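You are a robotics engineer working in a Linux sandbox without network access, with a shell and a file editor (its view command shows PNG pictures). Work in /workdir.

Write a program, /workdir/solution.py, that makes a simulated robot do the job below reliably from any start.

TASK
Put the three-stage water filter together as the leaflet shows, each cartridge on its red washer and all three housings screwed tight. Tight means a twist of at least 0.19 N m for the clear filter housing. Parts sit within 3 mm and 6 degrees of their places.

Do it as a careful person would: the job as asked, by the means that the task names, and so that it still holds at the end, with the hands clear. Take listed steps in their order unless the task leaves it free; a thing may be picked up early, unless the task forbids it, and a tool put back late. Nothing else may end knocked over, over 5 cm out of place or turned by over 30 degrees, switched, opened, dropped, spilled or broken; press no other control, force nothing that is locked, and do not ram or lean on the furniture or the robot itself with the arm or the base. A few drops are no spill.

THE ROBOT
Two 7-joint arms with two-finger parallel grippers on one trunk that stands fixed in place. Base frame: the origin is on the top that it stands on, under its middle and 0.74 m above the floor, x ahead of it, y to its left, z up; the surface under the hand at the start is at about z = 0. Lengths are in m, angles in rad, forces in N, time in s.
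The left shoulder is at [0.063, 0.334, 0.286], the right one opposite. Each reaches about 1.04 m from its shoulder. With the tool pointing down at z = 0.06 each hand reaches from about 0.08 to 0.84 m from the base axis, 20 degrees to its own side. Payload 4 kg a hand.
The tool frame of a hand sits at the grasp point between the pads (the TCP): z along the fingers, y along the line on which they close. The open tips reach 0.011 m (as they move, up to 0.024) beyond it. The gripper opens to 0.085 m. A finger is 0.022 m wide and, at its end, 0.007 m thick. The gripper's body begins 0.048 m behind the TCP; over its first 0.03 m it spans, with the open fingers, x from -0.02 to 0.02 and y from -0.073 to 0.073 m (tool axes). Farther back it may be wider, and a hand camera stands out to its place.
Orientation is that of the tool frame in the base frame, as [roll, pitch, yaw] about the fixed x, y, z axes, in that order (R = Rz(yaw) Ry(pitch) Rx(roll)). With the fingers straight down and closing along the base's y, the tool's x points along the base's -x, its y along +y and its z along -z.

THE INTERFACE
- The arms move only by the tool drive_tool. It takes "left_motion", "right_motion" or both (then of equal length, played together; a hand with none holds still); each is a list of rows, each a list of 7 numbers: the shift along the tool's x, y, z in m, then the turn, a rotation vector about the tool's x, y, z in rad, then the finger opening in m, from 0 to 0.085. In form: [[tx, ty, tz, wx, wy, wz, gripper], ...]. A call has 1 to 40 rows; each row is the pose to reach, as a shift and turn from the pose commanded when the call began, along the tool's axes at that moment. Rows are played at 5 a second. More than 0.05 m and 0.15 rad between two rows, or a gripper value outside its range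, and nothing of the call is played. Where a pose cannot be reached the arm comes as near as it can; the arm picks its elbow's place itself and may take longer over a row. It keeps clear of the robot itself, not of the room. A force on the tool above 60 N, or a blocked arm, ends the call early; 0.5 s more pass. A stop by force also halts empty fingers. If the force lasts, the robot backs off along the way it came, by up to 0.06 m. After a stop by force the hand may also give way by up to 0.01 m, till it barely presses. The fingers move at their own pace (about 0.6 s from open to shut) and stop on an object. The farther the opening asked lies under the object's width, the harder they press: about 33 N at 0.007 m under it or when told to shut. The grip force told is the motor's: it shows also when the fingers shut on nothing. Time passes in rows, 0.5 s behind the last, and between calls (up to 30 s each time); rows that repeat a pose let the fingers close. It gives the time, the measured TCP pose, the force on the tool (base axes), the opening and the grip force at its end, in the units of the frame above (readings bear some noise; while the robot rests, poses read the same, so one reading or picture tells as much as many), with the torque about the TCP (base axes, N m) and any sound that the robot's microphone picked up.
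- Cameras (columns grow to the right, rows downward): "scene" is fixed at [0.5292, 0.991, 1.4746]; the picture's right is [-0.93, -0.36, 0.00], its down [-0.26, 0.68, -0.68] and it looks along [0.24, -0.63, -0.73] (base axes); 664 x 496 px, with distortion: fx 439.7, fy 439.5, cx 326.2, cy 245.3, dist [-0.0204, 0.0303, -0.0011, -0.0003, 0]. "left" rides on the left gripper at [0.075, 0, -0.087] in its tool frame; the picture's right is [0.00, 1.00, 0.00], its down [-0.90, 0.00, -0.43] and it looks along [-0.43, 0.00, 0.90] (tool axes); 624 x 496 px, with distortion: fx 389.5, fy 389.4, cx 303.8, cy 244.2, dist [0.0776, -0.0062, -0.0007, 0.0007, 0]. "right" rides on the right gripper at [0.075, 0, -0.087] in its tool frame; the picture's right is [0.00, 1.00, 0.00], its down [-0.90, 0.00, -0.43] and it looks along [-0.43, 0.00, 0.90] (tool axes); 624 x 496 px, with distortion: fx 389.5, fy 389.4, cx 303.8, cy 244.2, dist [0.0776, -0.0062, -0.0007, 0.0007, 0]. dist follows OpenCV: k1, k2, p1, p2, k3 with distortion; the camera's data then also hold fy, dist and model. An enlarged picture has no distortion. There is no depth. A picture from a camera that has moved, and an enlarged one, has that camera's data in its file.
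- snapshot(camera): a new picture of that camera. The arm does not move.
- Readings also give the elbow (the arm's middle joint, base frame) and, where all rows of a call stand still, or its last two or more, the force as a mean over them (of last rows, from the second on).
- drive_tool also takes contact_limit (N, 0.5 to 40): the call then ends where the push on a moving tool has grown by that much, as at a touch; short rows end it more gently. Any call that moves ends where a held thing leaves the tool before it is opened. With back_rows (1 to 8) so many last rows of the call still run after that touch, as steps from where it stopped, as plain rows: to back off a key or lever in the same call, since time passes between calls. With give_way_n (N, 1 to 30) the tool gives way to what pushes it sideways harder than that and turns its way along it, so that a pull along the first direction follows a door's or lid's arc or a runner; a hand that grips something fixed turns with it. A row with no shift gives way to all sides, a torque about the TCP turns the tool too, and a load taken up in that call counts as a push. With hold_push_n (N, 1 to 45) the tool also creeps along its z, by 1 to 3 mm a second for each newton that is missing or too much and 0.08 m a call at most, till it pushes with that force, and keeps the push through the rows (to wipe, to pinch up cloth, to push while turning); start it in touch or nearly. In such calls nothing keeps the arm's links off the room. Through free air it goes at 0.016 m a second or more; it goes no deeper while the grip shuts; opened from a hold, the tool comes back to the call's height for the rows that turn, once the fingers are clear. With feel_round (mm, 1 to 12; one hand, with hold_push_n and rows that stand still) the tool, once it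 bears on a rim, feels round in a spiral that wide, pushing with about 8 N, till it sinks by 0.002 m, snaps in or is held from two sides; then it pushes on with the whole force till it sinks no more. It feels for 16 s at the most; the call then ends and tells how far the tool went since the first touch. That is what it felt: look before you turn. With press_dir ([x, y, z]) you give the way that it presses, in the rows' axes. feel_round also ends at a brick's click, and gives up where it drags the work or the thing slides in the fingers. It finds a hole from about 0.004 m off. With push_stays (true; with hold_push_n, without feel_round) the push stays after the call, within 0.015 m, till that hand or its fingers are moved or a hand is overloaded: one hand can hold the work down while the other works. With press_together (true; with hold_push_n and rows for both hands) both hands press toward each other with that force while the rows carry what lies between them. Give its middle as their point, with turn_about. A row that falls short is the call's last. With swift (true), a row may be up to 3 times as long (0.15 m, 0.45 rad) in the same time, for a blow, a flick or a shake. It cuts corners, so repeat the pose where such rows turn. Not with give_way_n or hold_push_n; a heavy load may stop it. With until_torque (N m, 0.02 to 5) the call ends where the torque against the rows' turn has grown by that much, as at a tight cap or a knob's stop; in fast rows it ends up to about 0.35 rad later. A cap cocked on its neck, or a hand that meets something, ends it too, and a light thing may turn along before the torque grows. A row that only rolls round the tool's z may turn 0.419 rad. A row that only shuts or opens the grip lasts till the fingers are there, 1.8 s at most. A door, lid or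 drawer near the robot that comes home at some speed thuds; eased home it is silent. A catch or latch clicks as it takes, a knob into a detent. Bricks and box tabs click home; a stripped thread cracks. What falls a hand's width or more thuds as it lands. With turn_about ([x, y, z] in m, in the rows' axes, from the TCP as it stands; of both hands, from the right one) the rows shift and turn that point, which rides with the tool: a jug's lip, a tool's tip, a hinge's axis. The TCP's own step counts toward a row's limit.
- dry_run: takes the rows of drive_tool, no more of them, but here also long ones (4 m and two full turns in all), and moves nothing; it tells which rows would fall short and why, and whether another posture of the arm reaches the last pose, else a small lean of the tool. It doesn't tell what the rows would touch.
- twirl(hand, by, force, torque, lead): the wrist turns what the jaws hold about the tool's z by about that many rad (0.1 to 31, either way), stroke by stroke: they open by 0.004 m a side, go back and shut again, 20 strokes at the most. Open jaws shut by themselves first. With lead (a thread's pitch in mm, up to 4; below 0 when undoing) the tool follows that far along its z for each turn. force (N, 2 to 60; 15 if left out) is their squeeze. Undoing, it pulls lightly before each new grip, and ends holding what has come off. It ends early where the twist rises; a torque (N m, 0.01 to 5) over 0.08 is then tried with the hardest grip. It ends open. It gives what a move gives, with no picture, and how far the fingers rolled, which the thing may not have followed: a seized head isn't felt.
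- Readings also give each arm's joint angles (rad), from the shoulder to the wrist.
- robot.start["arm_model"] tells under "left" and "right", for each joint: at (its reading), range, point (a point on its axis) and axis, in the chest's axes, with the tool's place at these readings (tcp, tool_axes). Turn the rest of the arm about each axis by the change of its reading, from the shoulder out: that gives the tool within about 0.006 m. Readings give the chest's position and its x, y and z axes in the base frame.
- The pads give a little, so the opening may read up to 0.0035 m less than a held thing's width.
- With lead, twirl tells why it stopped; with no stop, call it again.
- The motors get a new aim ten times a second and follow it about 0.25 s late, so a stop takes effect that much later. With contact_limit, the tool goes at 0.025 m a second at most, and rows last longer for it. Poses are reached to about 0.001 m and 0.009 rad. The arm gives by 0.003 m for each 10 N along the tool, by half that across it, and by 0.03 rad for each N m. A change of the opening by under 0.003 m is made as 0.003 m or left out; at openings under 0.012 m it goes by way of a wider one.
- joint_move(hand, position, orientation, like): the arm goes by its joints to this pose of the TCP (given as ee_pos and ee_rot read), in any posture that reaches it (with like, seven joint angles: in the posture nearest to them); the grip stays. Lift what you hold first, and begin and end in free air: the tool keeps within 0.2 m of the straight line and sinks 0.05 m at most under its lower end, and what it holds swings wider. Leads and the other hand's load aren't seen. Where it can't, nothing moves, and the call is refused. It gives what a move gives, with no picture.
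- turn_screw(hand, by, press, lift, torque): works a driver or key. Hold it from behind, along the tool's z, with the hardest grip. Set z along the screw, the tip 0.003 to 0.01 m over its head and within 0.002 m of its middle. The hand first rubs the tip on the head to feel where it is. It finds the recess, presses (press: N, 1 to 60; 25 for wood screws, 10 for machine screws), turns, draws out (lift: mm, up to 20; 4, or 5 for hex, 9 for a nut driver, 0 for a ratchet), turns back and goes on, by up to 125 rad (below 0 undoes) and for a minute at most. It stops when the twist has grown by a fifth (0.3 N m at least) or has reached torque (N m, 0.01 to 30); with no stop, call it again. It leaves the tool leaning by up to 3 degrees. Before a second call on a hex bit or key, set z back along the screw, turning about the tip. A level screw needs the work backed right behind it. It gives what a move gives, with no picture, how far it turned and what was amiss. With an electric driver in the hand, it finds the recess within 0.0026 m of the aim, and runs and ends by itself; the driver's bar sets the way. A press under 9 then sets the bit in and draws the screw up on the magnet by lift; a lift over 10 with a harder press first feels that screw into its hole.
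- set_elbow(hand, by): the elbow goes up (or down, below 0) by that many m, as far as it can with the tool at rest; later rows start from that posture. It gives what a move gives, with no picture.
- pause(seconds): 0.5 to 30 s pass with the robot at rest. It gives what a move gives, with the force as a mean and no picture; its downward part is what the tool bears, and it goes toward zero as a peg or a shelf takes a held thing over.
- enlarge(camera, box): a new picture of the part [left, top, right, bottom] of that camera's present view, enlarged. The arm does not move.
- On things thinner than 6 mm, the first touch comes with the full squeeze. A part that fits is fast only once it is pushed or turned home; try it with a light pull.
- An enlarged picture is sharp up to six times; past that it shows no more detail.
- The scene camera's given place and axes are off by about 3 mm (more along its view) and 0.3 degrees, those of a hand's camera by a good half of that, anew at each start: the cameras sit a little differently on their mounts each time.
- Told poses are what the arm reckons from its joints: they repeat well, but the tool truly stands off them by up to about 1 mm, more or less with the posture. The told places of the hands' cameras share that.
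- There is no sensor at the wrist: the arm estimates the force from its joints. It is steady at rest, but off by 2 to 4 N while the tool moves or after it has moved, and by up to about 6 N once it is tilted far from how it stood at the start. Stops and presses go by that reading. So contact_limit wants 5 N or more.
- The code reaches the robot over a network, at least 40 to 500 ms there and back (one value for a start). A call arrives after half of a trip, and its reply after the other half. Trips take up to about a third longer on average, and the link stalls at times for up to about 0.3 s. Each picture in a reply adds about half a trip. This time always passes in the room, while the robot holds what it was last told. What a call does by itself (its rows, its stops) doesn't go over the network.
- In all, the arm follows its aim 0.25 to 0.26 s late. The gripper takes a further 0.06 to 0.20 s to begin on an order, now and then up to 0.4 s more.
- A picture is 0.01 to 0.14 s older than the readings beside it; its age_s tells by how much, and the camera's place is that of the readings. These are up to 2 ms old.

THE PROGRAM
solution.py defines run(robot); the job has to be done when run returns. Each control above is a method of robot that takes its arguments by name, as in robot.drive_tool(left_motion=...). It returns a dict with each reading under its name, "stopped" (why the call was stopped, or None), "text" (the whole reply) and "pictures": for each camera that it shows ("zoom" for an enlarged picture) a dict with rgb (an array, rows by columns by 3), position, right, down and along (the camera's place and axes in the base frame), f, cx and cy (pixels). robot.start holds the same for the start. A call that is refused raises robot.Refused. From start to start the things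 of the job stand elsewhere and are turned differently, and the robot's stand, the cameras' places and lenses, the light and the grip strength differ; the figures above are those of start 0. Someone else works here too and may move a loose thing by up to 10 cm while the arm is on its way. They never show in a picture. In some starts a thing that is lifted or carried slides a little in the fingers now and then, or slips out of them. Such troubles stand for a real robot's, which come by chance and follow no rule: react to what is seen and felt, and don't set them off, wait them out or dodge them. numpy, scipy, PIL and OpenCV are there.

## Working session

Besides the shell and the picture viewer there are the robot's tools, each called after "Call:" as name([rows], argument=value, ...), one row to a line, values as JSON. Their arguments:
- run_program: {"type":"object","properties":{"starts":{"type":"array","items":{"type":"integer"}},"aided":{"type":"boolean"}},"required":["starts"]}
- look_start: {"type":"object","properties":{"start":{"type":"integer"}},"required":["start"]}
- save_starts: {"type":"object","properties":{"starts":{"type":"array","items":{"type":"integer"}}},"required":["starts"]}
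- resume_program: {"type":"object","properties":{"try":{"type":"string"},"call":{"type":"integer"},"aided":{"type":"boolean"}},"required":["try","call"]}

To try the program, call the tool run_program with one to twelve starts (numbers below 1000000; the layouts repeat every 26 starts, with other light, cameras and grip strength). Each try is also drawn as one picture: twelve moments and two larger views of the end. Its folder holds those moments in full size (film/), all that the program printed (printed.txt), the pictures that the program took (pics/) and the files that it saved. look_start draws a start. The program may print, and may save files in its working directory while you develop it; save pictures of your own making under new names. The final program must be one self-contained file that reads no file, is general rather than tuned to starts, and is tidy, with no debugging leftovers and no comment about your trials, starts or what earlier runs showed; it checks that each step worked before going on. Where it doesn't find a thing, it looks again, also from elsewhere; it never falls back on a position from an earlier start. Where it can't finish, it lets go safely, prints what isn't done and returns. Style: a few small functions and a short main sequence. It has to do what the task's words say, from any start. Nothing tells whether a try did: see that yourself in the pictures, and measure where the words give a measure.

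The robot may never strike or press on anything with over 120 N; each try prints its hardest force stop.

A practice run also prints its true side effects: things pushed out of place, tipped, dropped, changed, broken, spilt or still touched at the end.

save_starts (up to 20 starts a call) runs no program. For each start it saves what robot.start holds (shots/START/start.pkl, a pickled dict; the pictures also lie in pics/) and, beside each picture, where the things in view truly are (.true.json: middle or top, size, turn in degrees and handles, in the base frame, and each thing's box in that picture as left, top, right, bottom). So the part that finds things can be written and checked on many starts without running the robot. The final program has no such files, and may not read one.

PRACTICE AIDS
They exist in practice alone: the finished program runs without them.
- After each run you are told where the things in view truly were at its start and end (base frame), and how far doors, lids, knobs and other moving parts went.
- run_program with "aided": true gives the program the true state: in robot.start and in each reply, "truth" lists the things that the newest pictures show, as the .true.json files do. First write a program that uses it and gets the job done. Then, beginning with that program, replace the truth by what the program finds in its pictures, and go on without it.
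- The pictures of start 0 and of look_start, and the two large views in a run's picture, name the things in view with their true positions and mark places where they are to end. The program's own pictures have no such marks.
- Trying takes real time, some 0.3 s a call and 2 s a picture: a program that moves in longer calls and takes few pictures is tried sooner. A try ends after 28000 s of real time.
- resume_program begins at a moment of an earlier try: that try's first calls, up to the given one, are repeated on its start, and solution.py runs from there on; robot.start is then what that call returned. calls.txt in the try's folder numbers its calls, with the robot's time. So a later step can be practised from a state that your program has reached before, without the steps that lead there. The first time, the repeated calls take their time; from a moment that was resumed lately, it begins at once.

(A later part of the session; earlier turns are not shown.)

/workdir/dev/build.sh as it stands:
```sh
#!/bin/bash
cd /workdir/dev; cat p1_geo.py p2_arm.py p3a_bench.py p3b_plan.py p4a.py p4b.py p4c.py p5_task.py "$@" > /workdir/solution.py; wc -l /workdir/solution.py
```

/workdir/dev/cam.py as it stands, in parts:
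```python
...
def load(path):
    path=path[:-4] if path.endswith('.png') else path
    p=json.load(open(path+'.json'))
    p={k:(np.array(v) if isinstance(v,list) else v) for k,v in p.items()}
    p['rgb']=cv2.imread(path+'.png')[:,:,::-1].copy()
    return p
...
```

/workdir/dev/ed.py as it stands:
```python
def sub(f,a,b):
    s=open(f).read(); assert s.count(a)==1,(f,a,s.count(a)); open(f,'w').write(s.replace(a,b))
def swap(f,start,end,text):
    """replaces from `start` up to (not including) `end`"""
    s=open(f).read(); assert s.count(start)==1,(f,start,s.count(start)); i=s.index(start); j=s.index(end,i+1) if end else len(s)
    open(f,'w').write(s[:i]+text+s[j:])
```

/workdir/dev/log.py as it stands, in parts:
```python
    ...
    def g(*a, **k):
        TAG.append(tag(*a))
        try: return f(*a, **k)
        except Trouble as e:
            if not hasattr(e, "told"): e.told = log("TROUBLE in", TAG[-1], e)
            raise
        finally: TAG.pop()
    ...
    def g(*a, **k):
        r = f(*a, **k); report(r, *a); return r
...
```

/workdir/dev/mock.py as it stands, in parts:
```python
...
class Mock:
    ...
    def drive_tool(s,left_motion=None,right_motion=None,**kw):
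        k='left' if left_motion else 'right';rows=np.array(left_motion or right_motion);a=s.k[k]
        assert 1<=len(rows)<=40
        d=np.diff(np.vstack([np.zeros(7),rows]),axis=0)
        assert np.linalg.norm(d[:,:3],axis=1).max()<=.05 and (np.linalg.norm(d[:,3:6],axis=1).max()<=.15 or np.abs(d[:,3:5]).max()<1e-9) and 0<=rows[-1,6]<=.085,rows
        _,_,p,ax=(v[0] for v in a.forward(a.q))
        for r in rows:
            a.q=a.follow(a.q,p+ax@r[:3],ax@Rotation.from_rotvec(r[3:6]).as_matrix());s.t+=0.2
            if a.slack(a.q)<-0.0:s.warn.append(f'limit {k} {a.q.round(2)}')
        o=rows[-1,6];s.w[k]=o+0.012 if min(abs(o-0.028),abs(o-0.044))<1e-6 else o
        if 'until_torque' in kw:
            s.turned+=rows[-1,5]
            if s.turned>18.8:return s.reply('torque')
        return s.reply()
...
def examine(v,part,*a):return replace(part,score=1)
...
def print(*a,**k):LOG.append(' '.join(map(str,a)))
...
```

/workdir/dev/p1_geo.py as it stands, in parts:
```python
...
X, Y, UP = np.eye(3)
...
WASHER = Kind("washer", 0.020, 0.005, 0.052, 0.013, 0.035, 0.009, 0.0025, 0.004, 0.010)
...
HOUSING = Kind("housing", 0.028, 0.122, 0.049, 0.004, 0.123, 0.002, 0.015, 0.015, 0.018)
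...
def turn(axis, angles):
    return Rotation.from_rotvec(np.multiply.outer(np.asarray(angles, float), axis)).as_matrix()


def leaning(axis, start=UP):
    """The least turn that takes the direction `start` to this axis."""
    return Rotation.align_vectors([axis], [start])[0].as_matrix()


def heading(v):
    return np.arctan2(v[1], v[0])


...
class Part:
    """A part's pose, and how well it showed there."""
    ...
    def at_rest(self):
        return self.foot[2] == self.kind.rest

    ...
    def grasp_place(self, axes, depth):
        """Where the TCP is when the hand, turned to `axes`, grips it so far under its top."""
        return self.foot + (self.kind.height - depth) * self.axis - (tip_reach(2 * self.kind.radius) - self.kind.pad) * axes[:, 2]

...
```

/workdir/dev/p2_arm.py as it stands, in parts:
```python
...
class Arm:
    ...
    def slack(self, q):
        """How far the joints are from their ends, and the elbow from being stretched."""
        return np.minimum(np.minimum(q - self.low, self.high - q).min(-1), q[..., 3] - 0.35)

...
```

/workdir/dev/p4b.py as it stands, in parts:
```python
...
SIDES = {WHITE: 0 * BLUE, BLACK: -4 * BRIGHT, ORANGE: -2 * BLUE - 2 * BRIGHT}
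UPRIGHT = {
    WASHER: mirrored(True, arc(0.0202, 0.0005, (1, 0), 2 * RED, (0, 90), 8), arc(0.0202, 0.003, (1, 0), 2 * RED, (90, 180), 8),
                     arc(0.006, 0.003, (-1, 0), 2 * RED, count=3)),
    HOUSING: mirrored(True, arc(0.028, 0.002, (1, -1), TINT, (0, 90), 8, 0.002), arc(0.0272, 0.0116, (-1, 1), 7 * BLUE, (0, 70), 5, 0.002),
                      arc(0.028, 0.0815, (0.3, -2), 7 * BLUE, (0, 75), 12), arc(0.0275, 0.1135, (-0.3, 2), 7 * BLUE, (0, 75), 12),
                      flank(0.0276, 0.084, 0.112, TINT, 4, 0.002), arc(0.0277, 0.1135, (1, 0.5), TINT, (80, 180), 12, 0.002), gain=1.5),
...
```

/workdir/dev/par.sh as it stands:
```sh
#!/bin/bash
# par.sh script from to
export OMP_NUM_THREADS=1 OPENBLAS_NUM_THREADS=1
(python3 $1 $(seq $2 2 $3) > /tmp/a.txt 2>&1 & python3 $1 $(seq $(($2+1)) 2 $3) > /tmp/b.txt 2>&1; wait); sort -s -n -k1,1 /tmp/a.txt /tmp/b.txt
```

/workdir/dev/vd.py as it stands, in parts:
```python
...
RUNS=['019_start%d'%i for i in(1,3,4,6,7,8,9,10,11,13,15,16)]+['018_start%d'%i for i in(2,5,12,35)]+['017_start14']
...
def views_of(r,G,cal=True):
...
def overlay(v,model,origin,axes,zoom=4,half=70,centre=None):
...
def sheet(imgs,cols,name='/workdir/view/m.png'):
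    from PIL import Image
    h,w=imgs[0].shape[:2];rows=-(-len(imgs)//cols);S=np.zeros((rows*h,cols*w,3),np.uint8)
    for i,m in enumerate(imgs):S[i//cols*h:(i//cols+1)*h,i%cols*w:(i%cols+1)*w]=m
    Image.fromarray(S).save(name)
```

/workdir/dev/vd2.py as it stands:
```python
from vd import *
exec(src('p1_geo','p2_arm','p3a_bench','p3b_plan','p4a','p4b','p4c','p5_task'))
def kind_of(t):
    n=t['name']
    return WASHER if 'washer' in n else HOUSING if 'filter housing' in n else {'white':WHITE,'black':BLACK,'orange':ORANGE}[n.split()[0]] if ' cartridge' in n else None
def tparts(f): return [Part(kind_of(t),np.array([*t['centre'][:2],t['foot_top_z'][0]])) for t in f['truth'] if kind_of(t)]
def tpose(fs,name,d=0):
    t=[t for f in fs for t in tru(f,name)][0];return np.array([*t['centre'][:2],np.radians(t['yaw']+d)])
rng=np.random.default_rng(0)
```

```bash
cd /workdir/dev; python3 - <<'EOF'
from ed import *
sub('p1_geo.py','return self.foot[2] == self.kind.rest','return abs(self.foot[2] - self.kind.rest) < 1e-6')
sub('mock.py',"if a.slack(a.q)<-0.0:s.warn.append(f'limit {k} {a.q.round(2)}')","if a.slack(a.q)<-0.0:s.warn.append(f'limit {k} {a.q.round(2)} '+' '.join(f.name for f in traceback.extract_stack()[-6:-2]))")
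EOF
./par.sh mock.py 0 51 | grep -v "\[\]$" | cut -c1-220; ./build.sh log.py
```

```text
1 ['The filter is assembled.'] sim 480s calls 307 cpu 12s ['limit right [ 1.5  -0.92  0.73  1.73  0.66  2.09  0.62] run survey look_round roll']
2 ['The filter is assembled.'] sim 510s calls 321 cpu 17s ['limit left [ 1.29  0.99 -0.55  0.22  0.49  1.96  0.45] <module> run withdraw slide']
7 ['The filter is assembled.'] sim 501s calls 306 cpu 12s ['limit right [ 1.41  0.99  0.43  0.26 -0.38  1.91 -2.64] <module> run withdraw slide']
9 ['The filter is assembled.'] sim 485s calls 309 cpu 14s ['limit right [ 1.5  -0.9   0.73  1.74  0.63  2.06  0.58] run survey look_round roll']
16 ['The filter is assembled.'] sim 487s calls 302 cpu 12s ['limit right [ 1.51 -0.94  0.73  1.72  0.68  2.1   0.63] run survey look_round roll']
17 ['The filter is assembled.'] sim 481s calls 306 cpu 12s ['limit right [ 1.49 -0.91  0.73  1.74  0.64  2.07  0.6 ] run survey look_round roll']
18 ['The filter is assembled.'] sim 493s calls 305 cpu 13s ['limit right [ 1.4   0.99  0.54  0.28 -0.47  1.91 -2.59] <module> run withdraw slide']
19 ['The filter is assembled.'] sim 488s calls 303 cpu 13s ['limit right [ 1.38  1.09  0.43  0.22 -0.4   1.85 -2.89] <module> run withdraw slide']
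22 ['The filter is assembled.'] sim 473s calls 307 cpu 14s ['limit right [-1.75 -0.9  -0.82  1.62 -0.72  2.1   0.9 ] run survey look_round roll']
27 ['The filter is assembled.'] sim 487s calls 313 cpu 13s ['limit right [ 1.5  -0.93  0.73  1.72  0.67  2.1   0.63] run survey look_round roll']
28 ['The filter is assembled.'] sim 500s calls 320 cpu 18s ['limit left [ 1.24  0.96 -0.57  0.29  0.49  1.92  0.97] <module> run withdraw slide']
33 ['The filter is assembled.'] sim 499s calls 302 cpu 13s ['limit right [ 1.38  1.03  0.52  0.18 -0.48  1.95 -2.63] <module> run withdraw slide']
35 ['The filter is assembled.'] sim 482s calls 307 cpu 12s ['limit right [ 1.5  -0.9   0.73  1.75  0.63  2.05  0.57] run survey look_round roll']
42 ['The filter is assembled.'] sim 493s calls 309 cpu 13s ['limit right [ 1.5  -0.93  0.73  1.72  0.67  2.09  0.63] run survey look_round roll']
43 ['The filter is assembled.'] sim 482s calls 307 cpu 12s ['limit right [ 1.49 -0.91  0.73  1.73  0.65  2.07  0.61] run survey look_round roll']
44 ['The filter is assembled.'] sim 495s calls 306 cpu 13s ['limit right [ 1.36  1.05  0.53  0.04 -0.52  2.06 -2.68] <module> run withdraw slide']
45 ['The filter is assembled.'] sim 546s calls 329 cpu 13s ['limit right [ 1.3   0.95 -0.49  0.32 -2.61 -1.76 -0.67] <module> run withdraw slide']
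47 ['The filter is assembled.'] sim 549s calls 333 cpu 13s ['limit right [ 1.3   1.   -0.45  0.3  -2.6  -1.76 -0.91] <module> run withdraw slide']
48 ['The filter is assembled.'] sim 477s calls 309 cpu 14s ['limit right [-1.75 -0.9  -0.82  1.62 -0.72  2.1   0.9 ] run survey look_round roll']
1076 /workdir/solution.py
```

Call:
run_program(starts=[11,19], aided=true)

```text
start 11: the program ran to its end; ended at 164 s after 91 calls; force stops 0; side effects: none; picture: runs/020_start11/film.png
truly, at the start (base frame, m): water filter base middle [0.208, -0.195, 0.106], turned -83.0 degrees; red sealing washer middle [0.174, 0.174, 0.016], turned -91.0 degrees; red sealing washer middle [0.173, 0.104, 0.016], turned -91.0 degrees; red sealing washer middle [0.172, 0.034, 0.016], turned -91.0 degrees; white sediment cartridge middle [0.266, 0.103, 0.054], turned -91.0 degrees; black carbon cartridge middle [0.265, 0.033, 0.054], turned -91.0 degrees; orange resin cartridge middle [0.267, 0.173, 0.054], turned -91.0 degrees; clear filter housing middle [0.135, -0.433, 0.065], turned -90.0 degrees; clear filter housing middle [0.225, -0.495, 0.065], turned -90.0 degrees; clear filter housing middle [0.135, -0.557, 0.065], turned -90.0 degrees; water filter leaflet middle [0.459, -0.259, 0.133], turned -106.0 degrees; housing tray middle [0.18, -0.495, 0.007], turned -90.0 degrees
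truly, at the end (base frame, m): water filter base middle [0.208, -0.195, 0.106], turned -83.0 degrees; red sealing washer middle [0.215, -0.254, 0.055], turned 149.0 degrees; red sealing washer middle [0.204, -0.169, 0.055], turned 133.0 degrees; red sealing washer middle [0.196, -0.085, 0.055], turned -90.0 degrees; white sediment cartridge middle [0.266, 0.103, 0.054], turned -91.0 degrees; black carbon cartridge middle [0.265, 0.033, 0.054], turned -91.0 degrees; orange resin cartridge middle [0.267, 0.173, 0.054], turned -91.0 degrees; clear filter housing middle [0.135, -0.433, 0.065], turned -90.0 degrees; clear filter housing middle [0.225, -0.495, 0.065], turned -90.0 degrees; clear filter housing middle [0.135, -0.557, 0.065], turned -90.0 degrees; water filter leaflet middle [0.459, -0.259, 0.133], turned -106.0 degrees; housing tray middle [0.18, -0.495, 0.007], turned -90.0 degrees; cartridge tray middle [0.221, 0.103, 0.01], turned -91.0 degrees
truly, parts that move: rack crank turns from 0 (shut) to 1080 (open) degrees: 0 at the start, 0 to 0 on the way, 0 at the end
", line 1062, in <lambda>
    after("plan_fit", lambda r, *a: log("==", r.part.kind.name, r.arm.side, "lying" * bool(r.part.lying), "to", r.target.foot * 1e3, "tilt", round(np.degrees(np.arccos(-r.put.axes[2, 2]))), f"cost {r.pick.cost:.1f} {r.put.cost:.1f}"))
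                                                                                                                                             ~~~~~^^^^^^^^^^^^^^^^^^^^^^^^^^^^^^^^^^^^^^^^^^
ValueError: cannot convert float NaN to integer

start 19: the program ran to its end; ended at 981 s after 463 calls; force stops 0; side effects: none; picture: runs/020_start19/film.png
truly, at the start (base frame, m): water filter base middle [0.212, 0.218, 0.106], turned -92.0 degrees; red sealing washer middle [0.174, 0.586, 0.016], turned -93.0 degrees; red sealing washer middle [0.171, 0.516, 0.016], turned -93.0 degrees; red sealing washer middle [0.167, 0.446, 0.016], turned -93.0 degrees; white sediment cartridge middle [0.264, 0.512, 0.054], turned -93.0 degrees; black carbon cartridge middle [0.26, 0.442, 0.054], turned -93.0 degrees; orange resin cartridge middle [0.267, 0.582, 0.054], turned -93.0 degrees; clear filter housing middle [0.184, -0.06, 0.065], turned -96.0 degrees; clear filter housing middle [0.267, -0.131, 0.065], turned -96.0 degrees; clear filter housing middle [0.17, -0.184, 0.065], turned -96.0 degrees; rack crank middle [0.3, 0.79, 0.492], turned to 0.0 degrees (shut 0.0, open 1080.0); housing tray middle [0.222, -0.127, 0.007], turned -96.0 degrees; water filter leaflet middle [0.505, 0.32, 0.133], turned -94.0 degrees; cartridge tray middle [0.219, 0.514, 0.01], turned -93.0 degrees
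truly, at the end (base frame, m): water filter base middle [0.209, 0.209, 0.106], turned -93.0 degrees; red sealing washer middle [0.206, 0.148, 0.055], turned 148.0 degrees; red sealing washer middle [0.21, 0.234, 0.055], turned 145.0 degrees; red sealing washer middle [0.215, 0.318, 0.055], turned 176.0 degrees; white sediment cartridge middle [0.214, 0.318, 0.107], turned -150.0 degrees; black carbon cartridge middle [0.21, 0.234, 0.107], turned -154.0 degrees; orange resin cartridge middle [0.206, 0.148, 0.107], turned 144.0 degrees; clear filter housing middle [0.206, 0.149, 0.101], turned 26.0 degrees; clear filter housing middle [0.21, 0.234, 0.101], turned 165.0 degrees; clear filter housing middle [0.214, 0.319, 0.101], turned 129.0 degrees; rack crank middle [0.3, 0.79, 0.492], turned to 0.0 degrees (shut 0.0, open 1080.0); cartridge tray middle [0.219, 0.514, 0.01], turned -93.0 degrees; water filter leaflet middle [0.505, 0.32, 0.133], turned -94.0 degrees
truly, parts that move: rack crank turns from 0 (shut) to 1080 (open) degrees: 0 at the start, 0 to 0 on the way, 0 at the end
   peek housing 0.67 moved [-1.2  4.5 -1. ] err [ 0.6 -0.7 -0.9] tilt 3 vs 2.4
859    peek white cartridge 0.65 moved [ 0.7 -0.5  0. ] err [ 1.3 -0.4  0. ]
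869   lower short 1.6 [ 2.5  2.8 -1. ]
873    check housing 0.64 moved [ 0.2 -1.   0. ] err [ 0.5 -1.4  0. ]
888    screw housing 0.65 moved [-0.1  0.5  0. ] err [ 0.5 -0.9  0. ]
888    screw white cartridge 0.78 moved [ 0.  -0.3  0. ] err [ 0.5 -0.2  0. ]
894   lower short 0.9 [ 1.4 -0.2 -0.3]
978   screwed 8 18.98
The filter is assembled.
```

```bash
cd /workdir; sed -i 's/round(np.degrees(np.arccos(-r.put.axes\[2, 2\])))/round(np.degrees(np.arccos(min(1, -r.put.axes[2, 2]))))/' dev/log.py; cut -c1-170 runs/020_start19/printed.txt
```

```text
56 bench 12 [212.6 219.1 -92. ]
56 == washer left  to [216.3 329.   52. ] tilt 40 cost 1.5 0.8
103   see washer 0.77 True [ 0.7  0.1 -0.5]
105   see washer 0.75 True [ 1.   0.  -0.5]
109   lower short -0.1 [0.9 0.3 2. ]
119    peek washer 0.70 moved [ 0.  0. -2.] err [-0.1 -0.7 -1.9]
119    peek socket 0.75 moved [-0.8 -1.   0. ] err [-0.3  0.1  0. ]
126 STOPPED stopped in row 9 (left hand): the force on the tool changed by as much as was asked; the c
126   lower short 7.7 [ 1.3 -1.8 -0.9]
129    check washer 0.71 moved [1.3 0.1 0. ] err [ 0.9  0.1 -0.5]
129 == washer left  to [214.  243.2  52. ] tilt 30 cost 1.0 1.0
136   see washer 0.78 True [ 0.3  0.7 -0.5]
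139   see washer 0.73 True [ 0.4  0.1 -0.5]
143   lower short 0.9 [0.  0.7 0.8]
156    peek washer 0.70 moved [ 0.   0.  -2.1] err [ 0.2 -0.1 -1.7]
156    peek socket 0.74 moved [-1.  -0.1  0. ] err [0.1 0.1 0. ]
162 STOPPED stopped in row 9 (left hand): the force on the tool changed by as much as was asked; the c
162   lower short 6.1 [-0.1 -1.8 -2.7]
165    check washer 0.71 moved [0.4 0.8 0. ] err [ 0.3 -0.2 -0.5]
165 == washer left  to [210.4 158.9  52. ] tilt 30 cost 0.6 1.3
176   see washer 0.77 True [ 0.9  0.5 -0.5]
178   see washer 0.75 True [ 1.1  0.3 -0.5]
182   lower short 0.2 [1.5 0.2 0.9]
197    peek washer 0.70 moved [ 0.   0.  -1.9] err [-0.  -1.  -2.7]
197    peek socket 0.70 moved [-0.4 -1.1  0. ] err [ 0.1 -0.3  0. ]
203 STOPPED stopped in row 9 (left hand): the force on the tool changed by as much as was asked; the c
203   lower short 6.7 [-1.  -0.7  0.6]
206    check washer 0.72 moved [ 1.  -0.1  0. ] err [ 0.  -0.4 -0.5]
206 == white cartridge left  to [216.8 327.5  57. ] tilt 30 cost 0.6 0.4
218   see white cartridge 0.91 True [-0.5 -0.   0. ]
220   see white cartridge 0.92 True [-0.4 -0.1  0. ]
225   lower short -0.2 [-0.5 -1.2  1.6]
234    peek white cartridge 0.49 moved [1.2 0.  0.9] err [1.2 0.4 0.2]
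234    peek washer 0.66 moved [-0.2  0.8  0. ] err [ 0.6  0.3 -0.5]
240 STOPPED stopped in row 7 (left hand): the force on the tool changed by as much as was asked; the c
240   lower short 2.6 [-0.4 -1.3  2.8]
243    check white cartridge 0.79 moved [-0.  -0.5  0. ] err [ 0.6 -0.1  0. ]
243 == black cartridge left  to [213.7 242.9  57. ] tilt 30 cost 0.1 0.3
248   see black cartridge 0.91 True [0.3 0.5 0. ]
250   see black cartridge 0.95 True [0.2 0.1 0. ]
255   lower short 0.5 [ 0. -3. -2.]
265    peek black cartridge 0.66 moved [ 0.2 -0.1 -0.1] err [-0.8  0.1 -0.2]
265    peek washer 0.66 moved [-0.4  0.1  0. ] err [ 0.3 -1.  -0.5]
271 STOPPED stopped in row 7 (left hand): the force on the tool changed by as much as was asked; the c
271   lower short 2.1 [-1.5 -3.3 -1.4]
274    check black cartridge 0.87 moved [ 0.2 -0.   0. ] err [0.5 0.  0. ]
274 == orange cartridge left  to [210.6 158.1  57. ] tilt 20 cost 0.2 0.8
282   see orange cartridge 0.93 True [-0.   0.4  0. ]
284   see orange cartridge 0.98 True [0.1 0.1 0. ]
290   lower short 0.7 [-0.1 -1.8 -0.4]
303    peek orange cartridge 0.73 moved [-0.  -0.6  0.4] err [ 0.8 -0.3 -0.3]
303    peek washer 0.56 moved [ 1.  -0.4  0. ] err [ 0.6 -0.3 -0.5]
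308 STOPPED stopped in row 7 (left hand): the force on the tool changed by as much as was asked; the c
308   lower short 2.5 [-0.4 -2.2  2.2]
312    check orange cartridge 0.86 moved [0.2 1.1 0. ] err [ 0.8 -0.3  0. ]
312 == housing right  to [211.8 158.7  49. ] tilt 0 cost 0.7 0.3
324   see housing 0.64 True [ 0.7 -0.5  0. ]
326   see housing 0.70 True [ 0.6 -0.6  0. ]
332   lower short 0.2 [ 1.9 -0.1 -0.6]
348    peek housing 0.54 moved [-0.9 -3.5 -4.4] err [1.  0.9 6.6] tilt 2 vs 2.0
348    peek orange cartridge 0.53 moved [-0.1 -0.4  0. ] err [ 0.7 -0.7  0. ]
359 STOPPED stopped in row 31 (right hand): the force on the tool changed by as much as was asked; the
359   lower short 8.4 [ 0.9 -0.2  0.1]
398 STOPPED stopped in row 31 (right hand): the force on the tool changed by as much as was asked; the
398   lower short 10.3 [1.5 0.3 2.3]
415 TROUBLE in ('check', 'housing', 2) the housing does not go into its place
Trying again: the housing does not go into its place.
418 STOPPED stopped in row 3 (right hand): the force on the tool changed by as much as was asked; the 
418   lower short 10.2 [ 1.5 -1.1  0.4]
471 bench 12 [207.8 209.5 -92.8] 
      housing [181.2 -56.9   4. ] 0.96 err [ 0.2 -0.9  0. ] 
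      housing [ 170.  -184.3    4. ] 0.90 err [-0.  -1.3  0. ] 
      housing [ 266.2 -132.     4. ] 0.79 err [-0.8 -1.   0. ]
471 == housing right  to [204.9 149.6  49. ] tilt 0 cost 0.7 0.3
481   see housing 0.61 True [-0.2 -0.8  0. ]
484   see housing 0.70 True [-0.1 -0.8  0. ]
488   lower short 0.1 [ 3.4 -0.1  0.5]
492 STOPPED stopped in row 4 (right hand): the held thing left the tool; the commanded pose is now the
492 TROUBLE in ('check', 'housing', 2) the right hand was stopped (stopped in row 4 (right hand): the held thing left the tool; the commanded pose is now the measured one
Trying again: the right hand was stopped (stopped in row 4 (right hand): the held thing left the tool; the commanded pose is now the measured one).
545 bench 12 [207.8 209.7 -92.7] 
      housing [182.  -57.1   4. ] 0.97 err [ 1.  -0.1  0. ] 
      housing [ 170.3 -183.7    4. ] 0.91 err [ 0.3 -0.7  0. ] 
      housing [ 266.5 -131.7    4. ] 0.76 err [ 0.5 -0.7  0. ]
545 == housing right  to [205.  149.8  49. ] tilt 0 cost 0.6 0.3
553   see housing 0.67 True [ 1.1 -1.   0. ]
555   see housing 0.70 True [ 1.3 -0.7  0. ]
560   lower short -0.3 [ 3.2 -0.8 -0.3]
576    peek housing 0.58 moved [0.3 1.  1. ] err [1.4 0.  1.1]
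576    peek orange cartridge 0.53 moved [ 0.8 -1.3  0. ] err [ 0.9 -0.5  0. ]
586   lower short 3.3 [ 2.3 -0.6  7. ]
589    check housing 0.51 moved [-0.1  0.4  0. ] err [ 0.7 -1.1  0. ]
596    screw housing 0.65 moved [ 0.5 -0.3  0. ] err [ 1.2 -1.4  0. ]
596    screw orange cartridge 0.74 moved [-0.4 -0.3  0. ] err [ 0.8 -0.7  0. ]
600   lower short -0.4 [1.3 0.8 1.5]
692   screwed 12 18.8
692 == housing right  to [209.8 233.2  49. ] tilt 10 cost 0.2 0.4
698   see housing 0.74 True [-0.6 -0.6  0. ]
701   see housing 0.73 True [-0.2 -0.8  0. ]
706   lower short -0.2 [ 2.4 -0.2  0.6]
721    peek housing 0.63 moved [ 0.1 -0.5  0.3] err [ 1.  -1.3 -0.4]
721    peek black cartridge 0.63 moved [0.9 0.1 0. ] err [ 1.7 -1.7  0. ]
732   lower short 2.3 [ 2.  -0.8  2.6]
735    check housing 0.81 moved [-0.9  0.8  0. ] err [ 0.8 -1.   0. ]
746    screw housing 0.71 moved [-0.1 -0.2  0. ] err [ 0.7 -1.2  0. ]
746    screw black cartridge 0.74 moved [-0.1  0.5  0. ] err [ 0.7 -0.8  0. ]
751   lower short -0.7 [1.3 1.4 0.8]
825   screwed 8 18.77
825 == housing right  to [213.6 319.1  49. ] tilt 30 cost 0.3 0.5
838   see housing 0.69 True [-0.4 -1.1  0. ]
840   see housing 0.71 True [ 0.3 -0.7  0. ]
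845   lower short -0.2 [ 3.9 -0.7  0.9]
859    peek housing 0.67 moved [-1.2  4.5 -1. ] err [ 0.6 -0.7 -0.9] tilt 3 vs 2.4
859    peek white cartridge 0.65 moved [ 0.7 -0.5  0. ] err [ 1.3 -0.4  0. ]
869   lower short 1.6 [ 2.5  2.8 -1. ]
873    check housing 0.64 moved [ 0.2 -1.   0. ] err [ 0.5 -1.4  0. ]
888    screw housing 0.65 moved [-0.1  0.5  0. ] err [ 0.5 -0.9  0. ]
888    screw white cartridge 0.78 moved [ 0.  -0.3  0. ] err [ 0.5 -0.2  0. ]
894   lower short 0.9 [ 1.4 -0.2 -0.3]
978   screwed 8 18.98
The filter is assembled.
                                                                                                                                                                          
```

View /workdir/runs/020_start19/film.png

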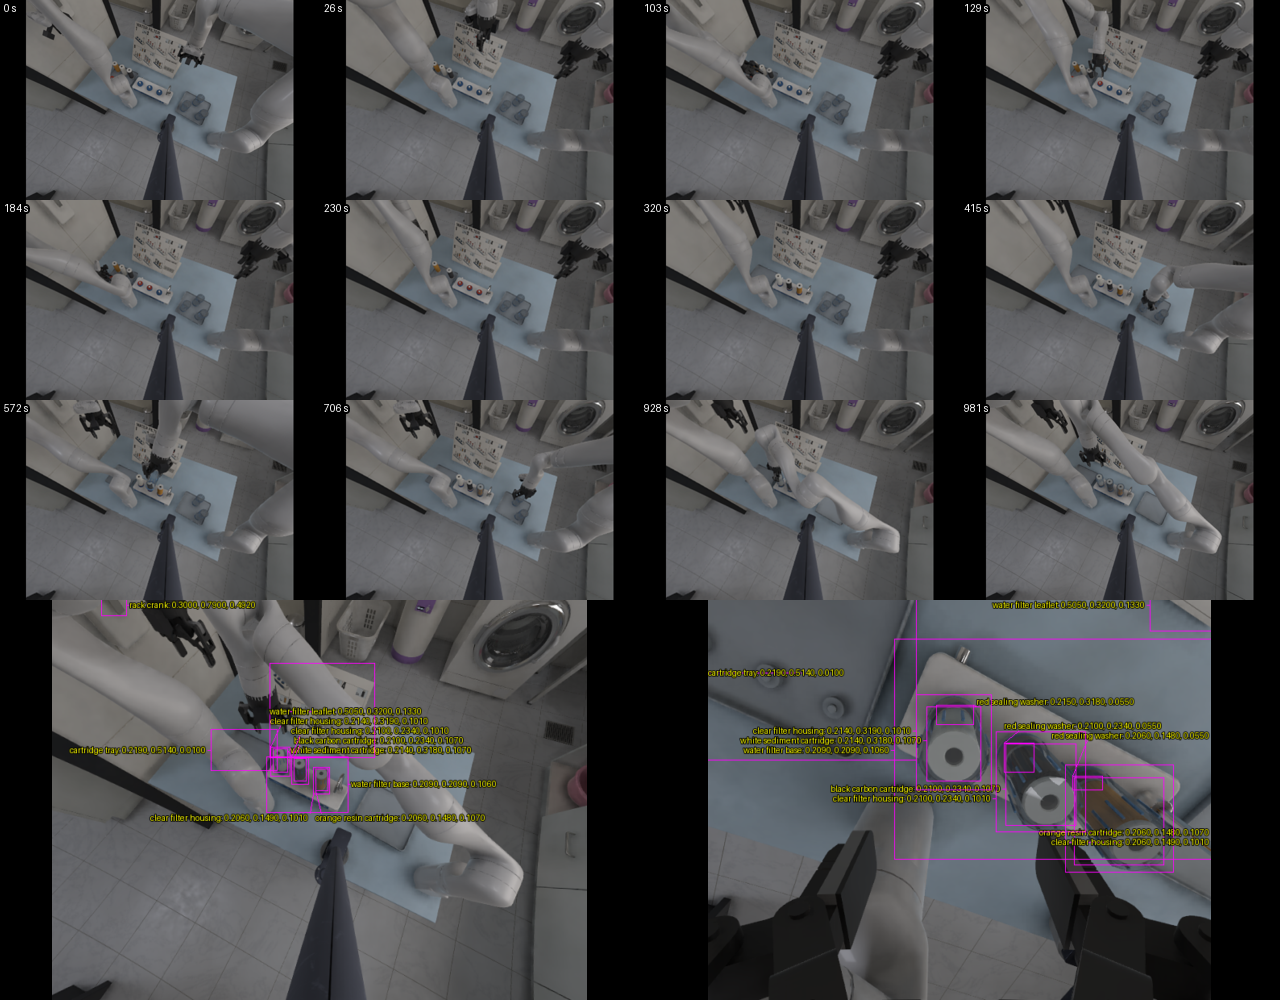

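```bash
cd /workdir/dev; cat > w7.py <<'EOF'
from vd2 import *
import os
D=[]
runs=RUNS+[os.path.basename(r) for r in sorted(glob.glob('/workdir/runs/02*_start*')) if os.path.exists(r+'/meta.pkl')]
for r in runs:
  for f in views_of(r,globals()):
    t=f['tag']
    if t[0]=='peek' and f['truth']:
        name=t[1].split()[-1];A=f['axes']
        P=min([p for p in tparts(f) if name in p.kind.name],key=lambda p:np.linalg.norm((p.foot+p.kind.height*UP-f['p'])));k=P.kind
        T=min([t for t in f['truth'] if name in t['name']],key=lambda t:np.linalg.norm(np.array(t['centre'])-P.middle))
        D.append((r,f,k,T))
pickle.dump(D,open('/tmp/peeks.pkl','wb'))
print(len(D))
for r,f,k,T in D:
    A=f['axes'];g=Part(k,f['p']-Part(k,0*UP).grasp_place(A,k.depth));H=turn(UP,heading(A[:,0]))
    d=(T['centre']-g.middle)@H*1e3
    if np.abs(d).max()>2.2 or T['tilt']>0:print(r,k.name,round(np.degrees(np.arcsin(A[2,0]))),d,T['tilt'])
EOF
OMP_NUM_THREADS=1 python3 w7.py
```

```text
149
019_start1 washer 10 [ 0.02 -0.3   0.79] 1
019_start1 washer 20 [-0.07 -0.22  0.36] 2
019_start1 white cartridge 0 [0.39 0.26 0.17] 1
019_start3 washer 10 [0.   0.93 0.78] 2
019_start3 washer -20 [ 1.59 -0.92 -0.14] 1
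019_start3 white cartridge 0 [0.48 0.43 0.17] 1
019_start3 black cartridge 0 [ 1.39  0.19 -0.83] 1
019_start3 housing -10 [-0.36  0.37 -2.34] 0
019_start4 washer -10 [-0.86 -0.61 -0.41] 2
019_start4 housing -30 [ 0.51  0.34 -0.1 ] 1
019_start6 washer -10 [ 0.21 -0.3   0.59] 1
019_start6 washer 10 [-0.2   0.53  0.27] 1
019_start6 washer 20 [-0.05 -0.42 -0.  ] 1
019_start6 orange cartridge -20 [0.08 0.99 0.12] 1
019_start7 washer 40 [-0.16  0.74 -0.83] 1
019_start7 housing -30 [-0.2  -0.41  0.09] 1
019_start8 washer 10 [0.58 0.2  0.79] 1
019_start8 washer 20 [-0.71 -0.03  0.58] 2
019_start9 washer 0 [0.81 0.04 0.17] 1
019_start9 washer 10 [-1.58 -0.54  2.89] 2
019_start9 washer 20 [ 0.53  0.   -0.21] 1
019_start9 housing -20 [-0.11  0.74  1.14] 1
019_start10 washer -10 [-1.38  0.36  0.3 ] 1
019_start10 washer -20 [ 0.41 -0.54 -0.06] 1
019_start10 housing -30 [ 0.28 -0.62 -0.21] 1
019_start10 housing -20 [ 0.69 -1.16 -4.16] 2
019_start10 housing -10 [ 0.12 -0.17 -5.85] 1
019_start11 washer 10 [ 0.08  0.02 -0.23] 1
019_start11 washer -30 [-0.12  0.38  0.42] 2
019_start11 black cartridge 0 [-0.02  0.33 -5.23] 1
019_start13 washer -10 [-0.5   0.3   0.58] 1
019_start13 washer 10 [-0.45 -0.13  0.3 ] 1
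019_start13 housing -30 [ 0.54 -0.55 -2.59] 2
019_start15 washer -10 [-0.25 -0.02  0.99] 3
019_start15 washer 10 [0.36 0.51 0.3 ] 1
019_start15 washer 20 [-0.44 -0.47  0.94] 1
019_start15 white cartridge 0 [ 0.24  0.1  -0.13] 1
019_start15 orange cartridge -20 [-0.84  0.02 -0.37] 1
019_start16 washer -10 [-1.11  0.06 -0.51] 1
019_start16 washer -20 [ 1.77 -0.3   0.77] 1
019_start16 washer 20 [-1.11  0.7  -0.29] 1
019_start16 housing -30 [-0.15 -0.23  0.7 ] 1
019_start16 housing -20 [-1.29 -0.38  0.34] 1
018_start2 washer 10 [-0.73 -0.65  0.18] 1
018_start5 washer -30 [ 0.34 -0.37 -0.38] 1
018_start5 washer -30 [0.44 0.02 1.12] 1
018_start5 white cartridge -10 [ 0.63 -0.27 -0.05] 1
018_start5 black cartridge -20 [-0.41 -0.17  0.14] 1
018_start5 orange cartridge -30 [-1.21  0.02 -0.9 ] 4
018_start12 washer 0 [ 0.64 -1.23 -0.43] 2
018_start12 washer -10 [ 0.09 -1.48  0.49] 1
018_start12 white cartridge 0 [0.52 1.16 0.37] 1
018_start12 black cartridge 0 [ 1.06 -0.6  -0.13] 1
018_start35 washer -10 [-0.58  0.28  0.08] 1
018_start35 washer -20 [ 0.38 -0.43  0.46] 1
018_start35 washer -30 [-0.29  0.07  0.61] 1
018_start35 black cartridge 0 [ 0.13  0.28 -0.13] 1
017_start14 washer 10 [ 1.03  0.27 -0.2 ] 1
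017_start14 washer 10 [0.23 0.15 0.8 ] 1
017_start14 washer 20 [ 0.53 -0.06  1.24] 2
017_start14 white cartridge 0 [-0.08 -0.95  0.27] 1
020_start11 washer -10 [ 0.18 -0.04  0.4 ] 1
020_start11 washer -20 [0.94 0.44 0.47] 1
020_start11 washer -30 [1.59 0.36 0.01] 1
020_start19 washer 30 [-0.59 -0.95  0.72] 1
020_start19 housing 0 [ -2.49   0.77 -11.48] 2
020_start19 housing 0 [-0.07  1.71 -0.18] 1
020_start19 housing -10 [-1.41 -0.94  0.55] 1
020_start19 housing -30 [-2.77 -0.43 -0.09] 3
```

```bash
cd /workdir/dev; cat > w8.py <<'EOF'
from vd2 import *
D=pickle.load(open('/tmp/peeks.pkl','rb'))
for rng_,low in((.005,0),(.008,.004),(.012,.004)):
  for slide in (0,.006,.012):
    R={}
    for r,f,k,T in D:
        if k is WASHER and slide:continue
        A=f['axes'];g=Part(k,f['p']-Part(k,0*UP).grasp_place(A,k.depth));H=turn(UP,heading(A[:,0]))
        if slide:g.foot[2]=T['centre'][2]-k.height/2+slide
        g.foot[2]-=low*(k is not WASHER)
        S=examine([f['view']],g,[rng_*UP]+[.002*H[:,0]]*(k in SIDES),[0.04*A[:,1]]*(k is not WASHER),k.height-k.depth)
        e=(S.middle-T['centre'])@H*1e3
        R.setdefault(k.name[:5],[]).append(np.r_[e[0],e[2],np.degrees(S.axis@H)[0],((S.foot-T['centre'])@H)[0]*1e3 if T['tilt']<2 else 0,S.score])
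    for k in R:
        a=np.array(R[k]);print(rng_,slide,k,'mean',a.mean(0)[:4],'std',a.std(0)[:4],'max',np.abs(a).max(0)[:4],'min %.2f'%a[:,4].min(0))
EOF
OMP_NUM_THREADS=1 python3 w8.py
```

```text
0.005 0 washe mean [-0.05 -0.79  0.63 -0.1 ] std [0.74 1.46 3.2  0.68] max [ 1.77  4.19 11.85  1.78] min 0.37
0.005 0 white mean [1.2  1.17 0.45 0.8 ] std [0.75 0.75 0.43 0.88] max [2.81 3.33 1.54 3.03] min 0.48
0.005 0 black mean [0.38 0.11 0.07 0.32] std [0.68 0.47 0.49 0.58] max [1.82 0.95 1.6  1.57] min 0.66
0.005 0 orang mean [0.26 0.29 0.33 0.14] std [0.5  0.59 0.97 0.58] max [1.49 1.4  3.99 1.52] min 0.72
0.005 0 housi mean [0.25 0.43 0.17 0.25] std [0.63 1.43 0.68 0.73] max [1.59 6.66 2.64 1.98] min 0.50
0.005 0.006 washe mean [-0.05 -0.7   0.25 -0.1 ] std [0.74 1.41 2.93 0.68] max [ 1.77  4.07 11.56  1.79] min 0.37
0.005 0.006 white mean [1.2  1.18 0.45 0.81] std [0.75 0.75 0.43 0.88] max [2.8  3.34 1.6  3.01] min 0.47
0.005 0.006 black mean [ 0.32 -0.    0.01  0.31] std [0.75 0.68 0.52 0.6 ] max [1.82 1.83 1.6  1.59] min 0.65
0.005 0.006 orang mean [0.27 0.29 0.32 0.16] std [0.49 0.58 0.97 0.58] max [1.46 1.38 3.98 1.54] min 0.72
0.005 0.006 housi mean [0.29 0.68 0.11 0.35] std [0.65 1.59 0.72 0.82] max [1.59 6.63 2.6  2.46] min 0.49
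0.005 0.012 washe mean [-0.05  3.25  0.05 -0.08] std [0.74 7.11 4.41 0.66] max [ 1.77 20.34 11.55  1.48] min 0.04
0.005 0.012 white mean [ 1.04  3.13 -0.15  1.17] std [0.74 4.37 1.68 1.35] max [ 2.24 15.44  5.15  5.81] min 0.11
0.005 0.012 black mean [ 0.43  2.   -1.02  1.32] std [1.02 4.48 2.18 2.36] max [ 3.57 15.6   6.74  9.45] min 0.23
0.005 0.012 orang mean [ 0.15  1.54 -0.93  0.76] std [1.03 2.74 2.55 1.66] max [2.44 9.78 9.35 6.52] min 0.27
0.005 0.012 housi mean [0.33 0.73 0.07 0.45] std [0.99 2.61 0.95 1.63] max [ 5.2  14.6   4.2   9.68] min 0.48
0.008 0 washe mean [-0.05 -0.68 -0.01 -0.09] std [0.74 1.29 2.11 0.69] max [1.77 4.18 6.69 1.79] min 0.38
0.008 0 white mean [0.97 1.12 0.5  0.53] std [0.77 0.76 0.37 0.87] max [2.28 3.2  1.34 1.65] min 0.47
0.008 0 black mean [ 0.31 -0.01  0.02  0.29] std [0.73 0.64 0.52 0.6 ] max [1.79 1.81 1.59 1.56] min 0.66
0.008 0 orang mean [0.26 0.29 0.33 0.15] std [0.5  0.6  0.97 0.59] max [1.5  1.42 3.99 1.53] min 0.72
0.008 0 housi mean [0.2  0.28 0.22 0.16] std [0.67 1.39 0.69 0.83] max [1.59 6.63 2.75 2.5 ] min 0.50
0.008 0.006 washe mean [-0.05 -0.7   0.26 -0.1 ] std [0.74 1.39 2.92 0.69] max [ 1.77  4.13 12.5   1.78] min 0.37
0.008 0.006 white mean [1.2  1.18 0.46 0.8 ] std [0.74 0.74 0.42 0.88] max [2.78 3.32 1.51 3.  ] min 0.48
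0.008 0.006 black mean [0.32 0.   0.02 0.3 ] std [0.74 0.67 0.52 0.59] max [1.82 1.84 1.6  1.59] min 0.65
0.008 0.006 orang mean [0.26 0.29 0.32 0.15] std [0.5  0.59 0.98 0.59] max [1.48 1.4  3.99 1.54] min 0.72
0.008 0.006 housi mean [0.21 0.32 0.22 0.17] std [0.66 1.49 0.7  0.81] max [1.6  6.6  2.75 2.51] min 0.49
0.008 0.012 washe mean [-0.05 -0.69  0.18 -0.09] std [0.74 1.38 2.82 0.69] max [ 1.77  3.99 12.    1.79] min 0.37
0.008 0.012 white mean [1.2  1.18 0.46 0.8 ] std [0.76 0.75 0.43 0.89] max [2.86 3.34 1.59 3.07] min 0.47
0.008 0.012 black mean [0.33 0.01 0.02 0.31] std [0.74 0.68 0.52 0.59] max [1.83 1.85 1.6  1.6 ] min 0.65
0.008 0.012 orang mean [0.26 0.29 0.32 0.15] std [0.49 0.59 0.98 0.57] max [1.44 1.4  3.98 1.51] min 0.72
0.008 0.012 housi mean [0.23 0.37 0.19 0.22] std [0.64 1.44 0.69 0.74] max [1.63 6.65 2.76 1.94] min 0.49
0.012 0 washe mean [-0.05 -0.78  0.34 -0.1 ] std [0.74 1.37 3.27 0.69] max [ 1.77  4.22 11.7   1.79] min 0.34
0.012 0 white mean [0.96 1.12 0.52 0.5 ] std [0.81 0.79 0.4  0.89] max [2.31 3.37 1.56 1.74] min 0.47
0.012 0 black mean [ 0.31 -0.01  0.02  0.29] std [0.72 0.66 0.52 0.59] max [1.75 1.92 1.54 1.57] min 0.66
0.012 0 orang mean [0.26 0.28 0.32 0.14] std [0.5  0.6  0.98 0.59] max [1.46 1.41 3.99 1.53] min 0.72
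0.012 0 housi mean [0.22 0.28 0.21 0.19] std [0.65 1.26 0.68 0.76] max [1.6  6.64 2.76 1.97] min 0.50
0.012 0.006 washe mean [-0.05 -0.76  0.41 -0.1 ] std [0.74 1.42 2.92 0.69] max [ 1.77  4.15 10.01  1.78] min 0.37
0.012 0.006 white mean [0.96 1.13 0.52 0.51] std [0.81 0.79 0.39 0.89] max [2.34 3.39 1.56 1.82] min 0.46
0.012 0.006 black mean [0.34 0.03 0.03 0.31] std [0.72 0.66 0.53 0.59] max [1.8  1.83 1.61 1.59] min 0.65
0.012 0.006 orang mean [0.26 0.29 0.32 0.14] std [0.5  0.6  0.98 0.59] max [1.45 1.41 3.98 1.54] min 0.72
0.012 0.006 housi mean [0.25 0.49 0.17 0.26] std [0.64 1.52 0.7  0.76] max [1.59 6.62 2.76 1.83] min 0.49
0.012 0.012 washe mean [-0.05 -0.78  0.17 -0.09] std [0.74 1.41 4.21 0.7 ] max [ 1.77  4.02 20.31  1.79] min 0.37
0.012 0.012 white mean [0.98 1.14 0.53 0.52] std [0.79 0.77 0.38 0.87] max [2.26 3.29 1.51 1.7 ] min 0.46
0.012 0.012 black mean [0.34 0.02 0.03 0.31] std [0.74 0.67 0.52 0.59] max [1.8  1.87 1.58 1.62] min 0.65
0.012 0.012 orang mean [0.26 0.29 0.32 0.15] std [0.49 0.59 0.98 0.58] max [1.44 1.38 3.99 1.5 ] min 0.72
0.012 0.012 housi mean [0.27 0.74 0.13 0.32] std [0.7  2.83 0.8  1.02] max [ 2.05 16.83  2.76  4.67] min 0.43
```

```bash
cd /workdir/dev; cat > w9.py <<'EOF'
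from vd2 import *
D=pickle.load(open('/tmp/peeks.pkl','rb'))
I=[]
for r,f,k,T in D:
    if k!=HOUSING or r!='020_start19':continue
    A=f['axes'];g=Part(k,f['p']-Part(k,0*UP).grasp_place(A,k.depth));H=turn(UP,heading(A[:,0]))
    S=examine([f['view']],g,[.012*UP],[0.04*A[:,1]],k.height-k.depth)
    tr=Part(k,T['centre']-k.height/2*S.axis,S.axis)
    print(T,S.score,examine([f['view']],tr,[.0005*UP],[.02*A[:,1]],k.height/2).score)
    for P in(S,tr):I.append(overlay(f['view'],UPRIGHT[k],P.foot,leaning(P.axis),2,170))
sheet(I[:4],2)
EOF
OMP_NUM_THREADS=1 python3 w9.py
```

```text
{'name': 'clear filter housing', 'centre': [0.21, 0.156, 0.221], 'size': [0.056, 0.055, 0.122], 'yaw': 23.0, 'tilt': 2, 'foot_top_z': [0.159, 0.284]} 0.502757252036751 0.6084662752601722
{'name': 'clear filter housing', 'centre': [0.203, 0.15, 0.233], 'size': [0.056, 0.055, 0.122], 'yaw': 23.0, 'tilt': 1, 'foot_top_z': [0.172, 0.295]} 0.5214108179693352 0.5241135774155008
{'name': 'clear filter housing', 'centre': [0.208, 0.235, 0.233], 'size': [0.056, 0.055, 0.122], 'yaw': 159.0, 'tilt': 1, 'foot_top_z': [0.171, 0.294]} 0.6170758858924489 0.6568732870832938
{'name': 'clear filter housing', 'centre': [0.213, 0.322, 0.233], 'size': [0.056, 0.055, 0.122], 'yaw': 130.0, 'tilt': 3, 'foot_top_z': [0.17, 0.296]} 0.6724969725803013 0.642863053541917
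```

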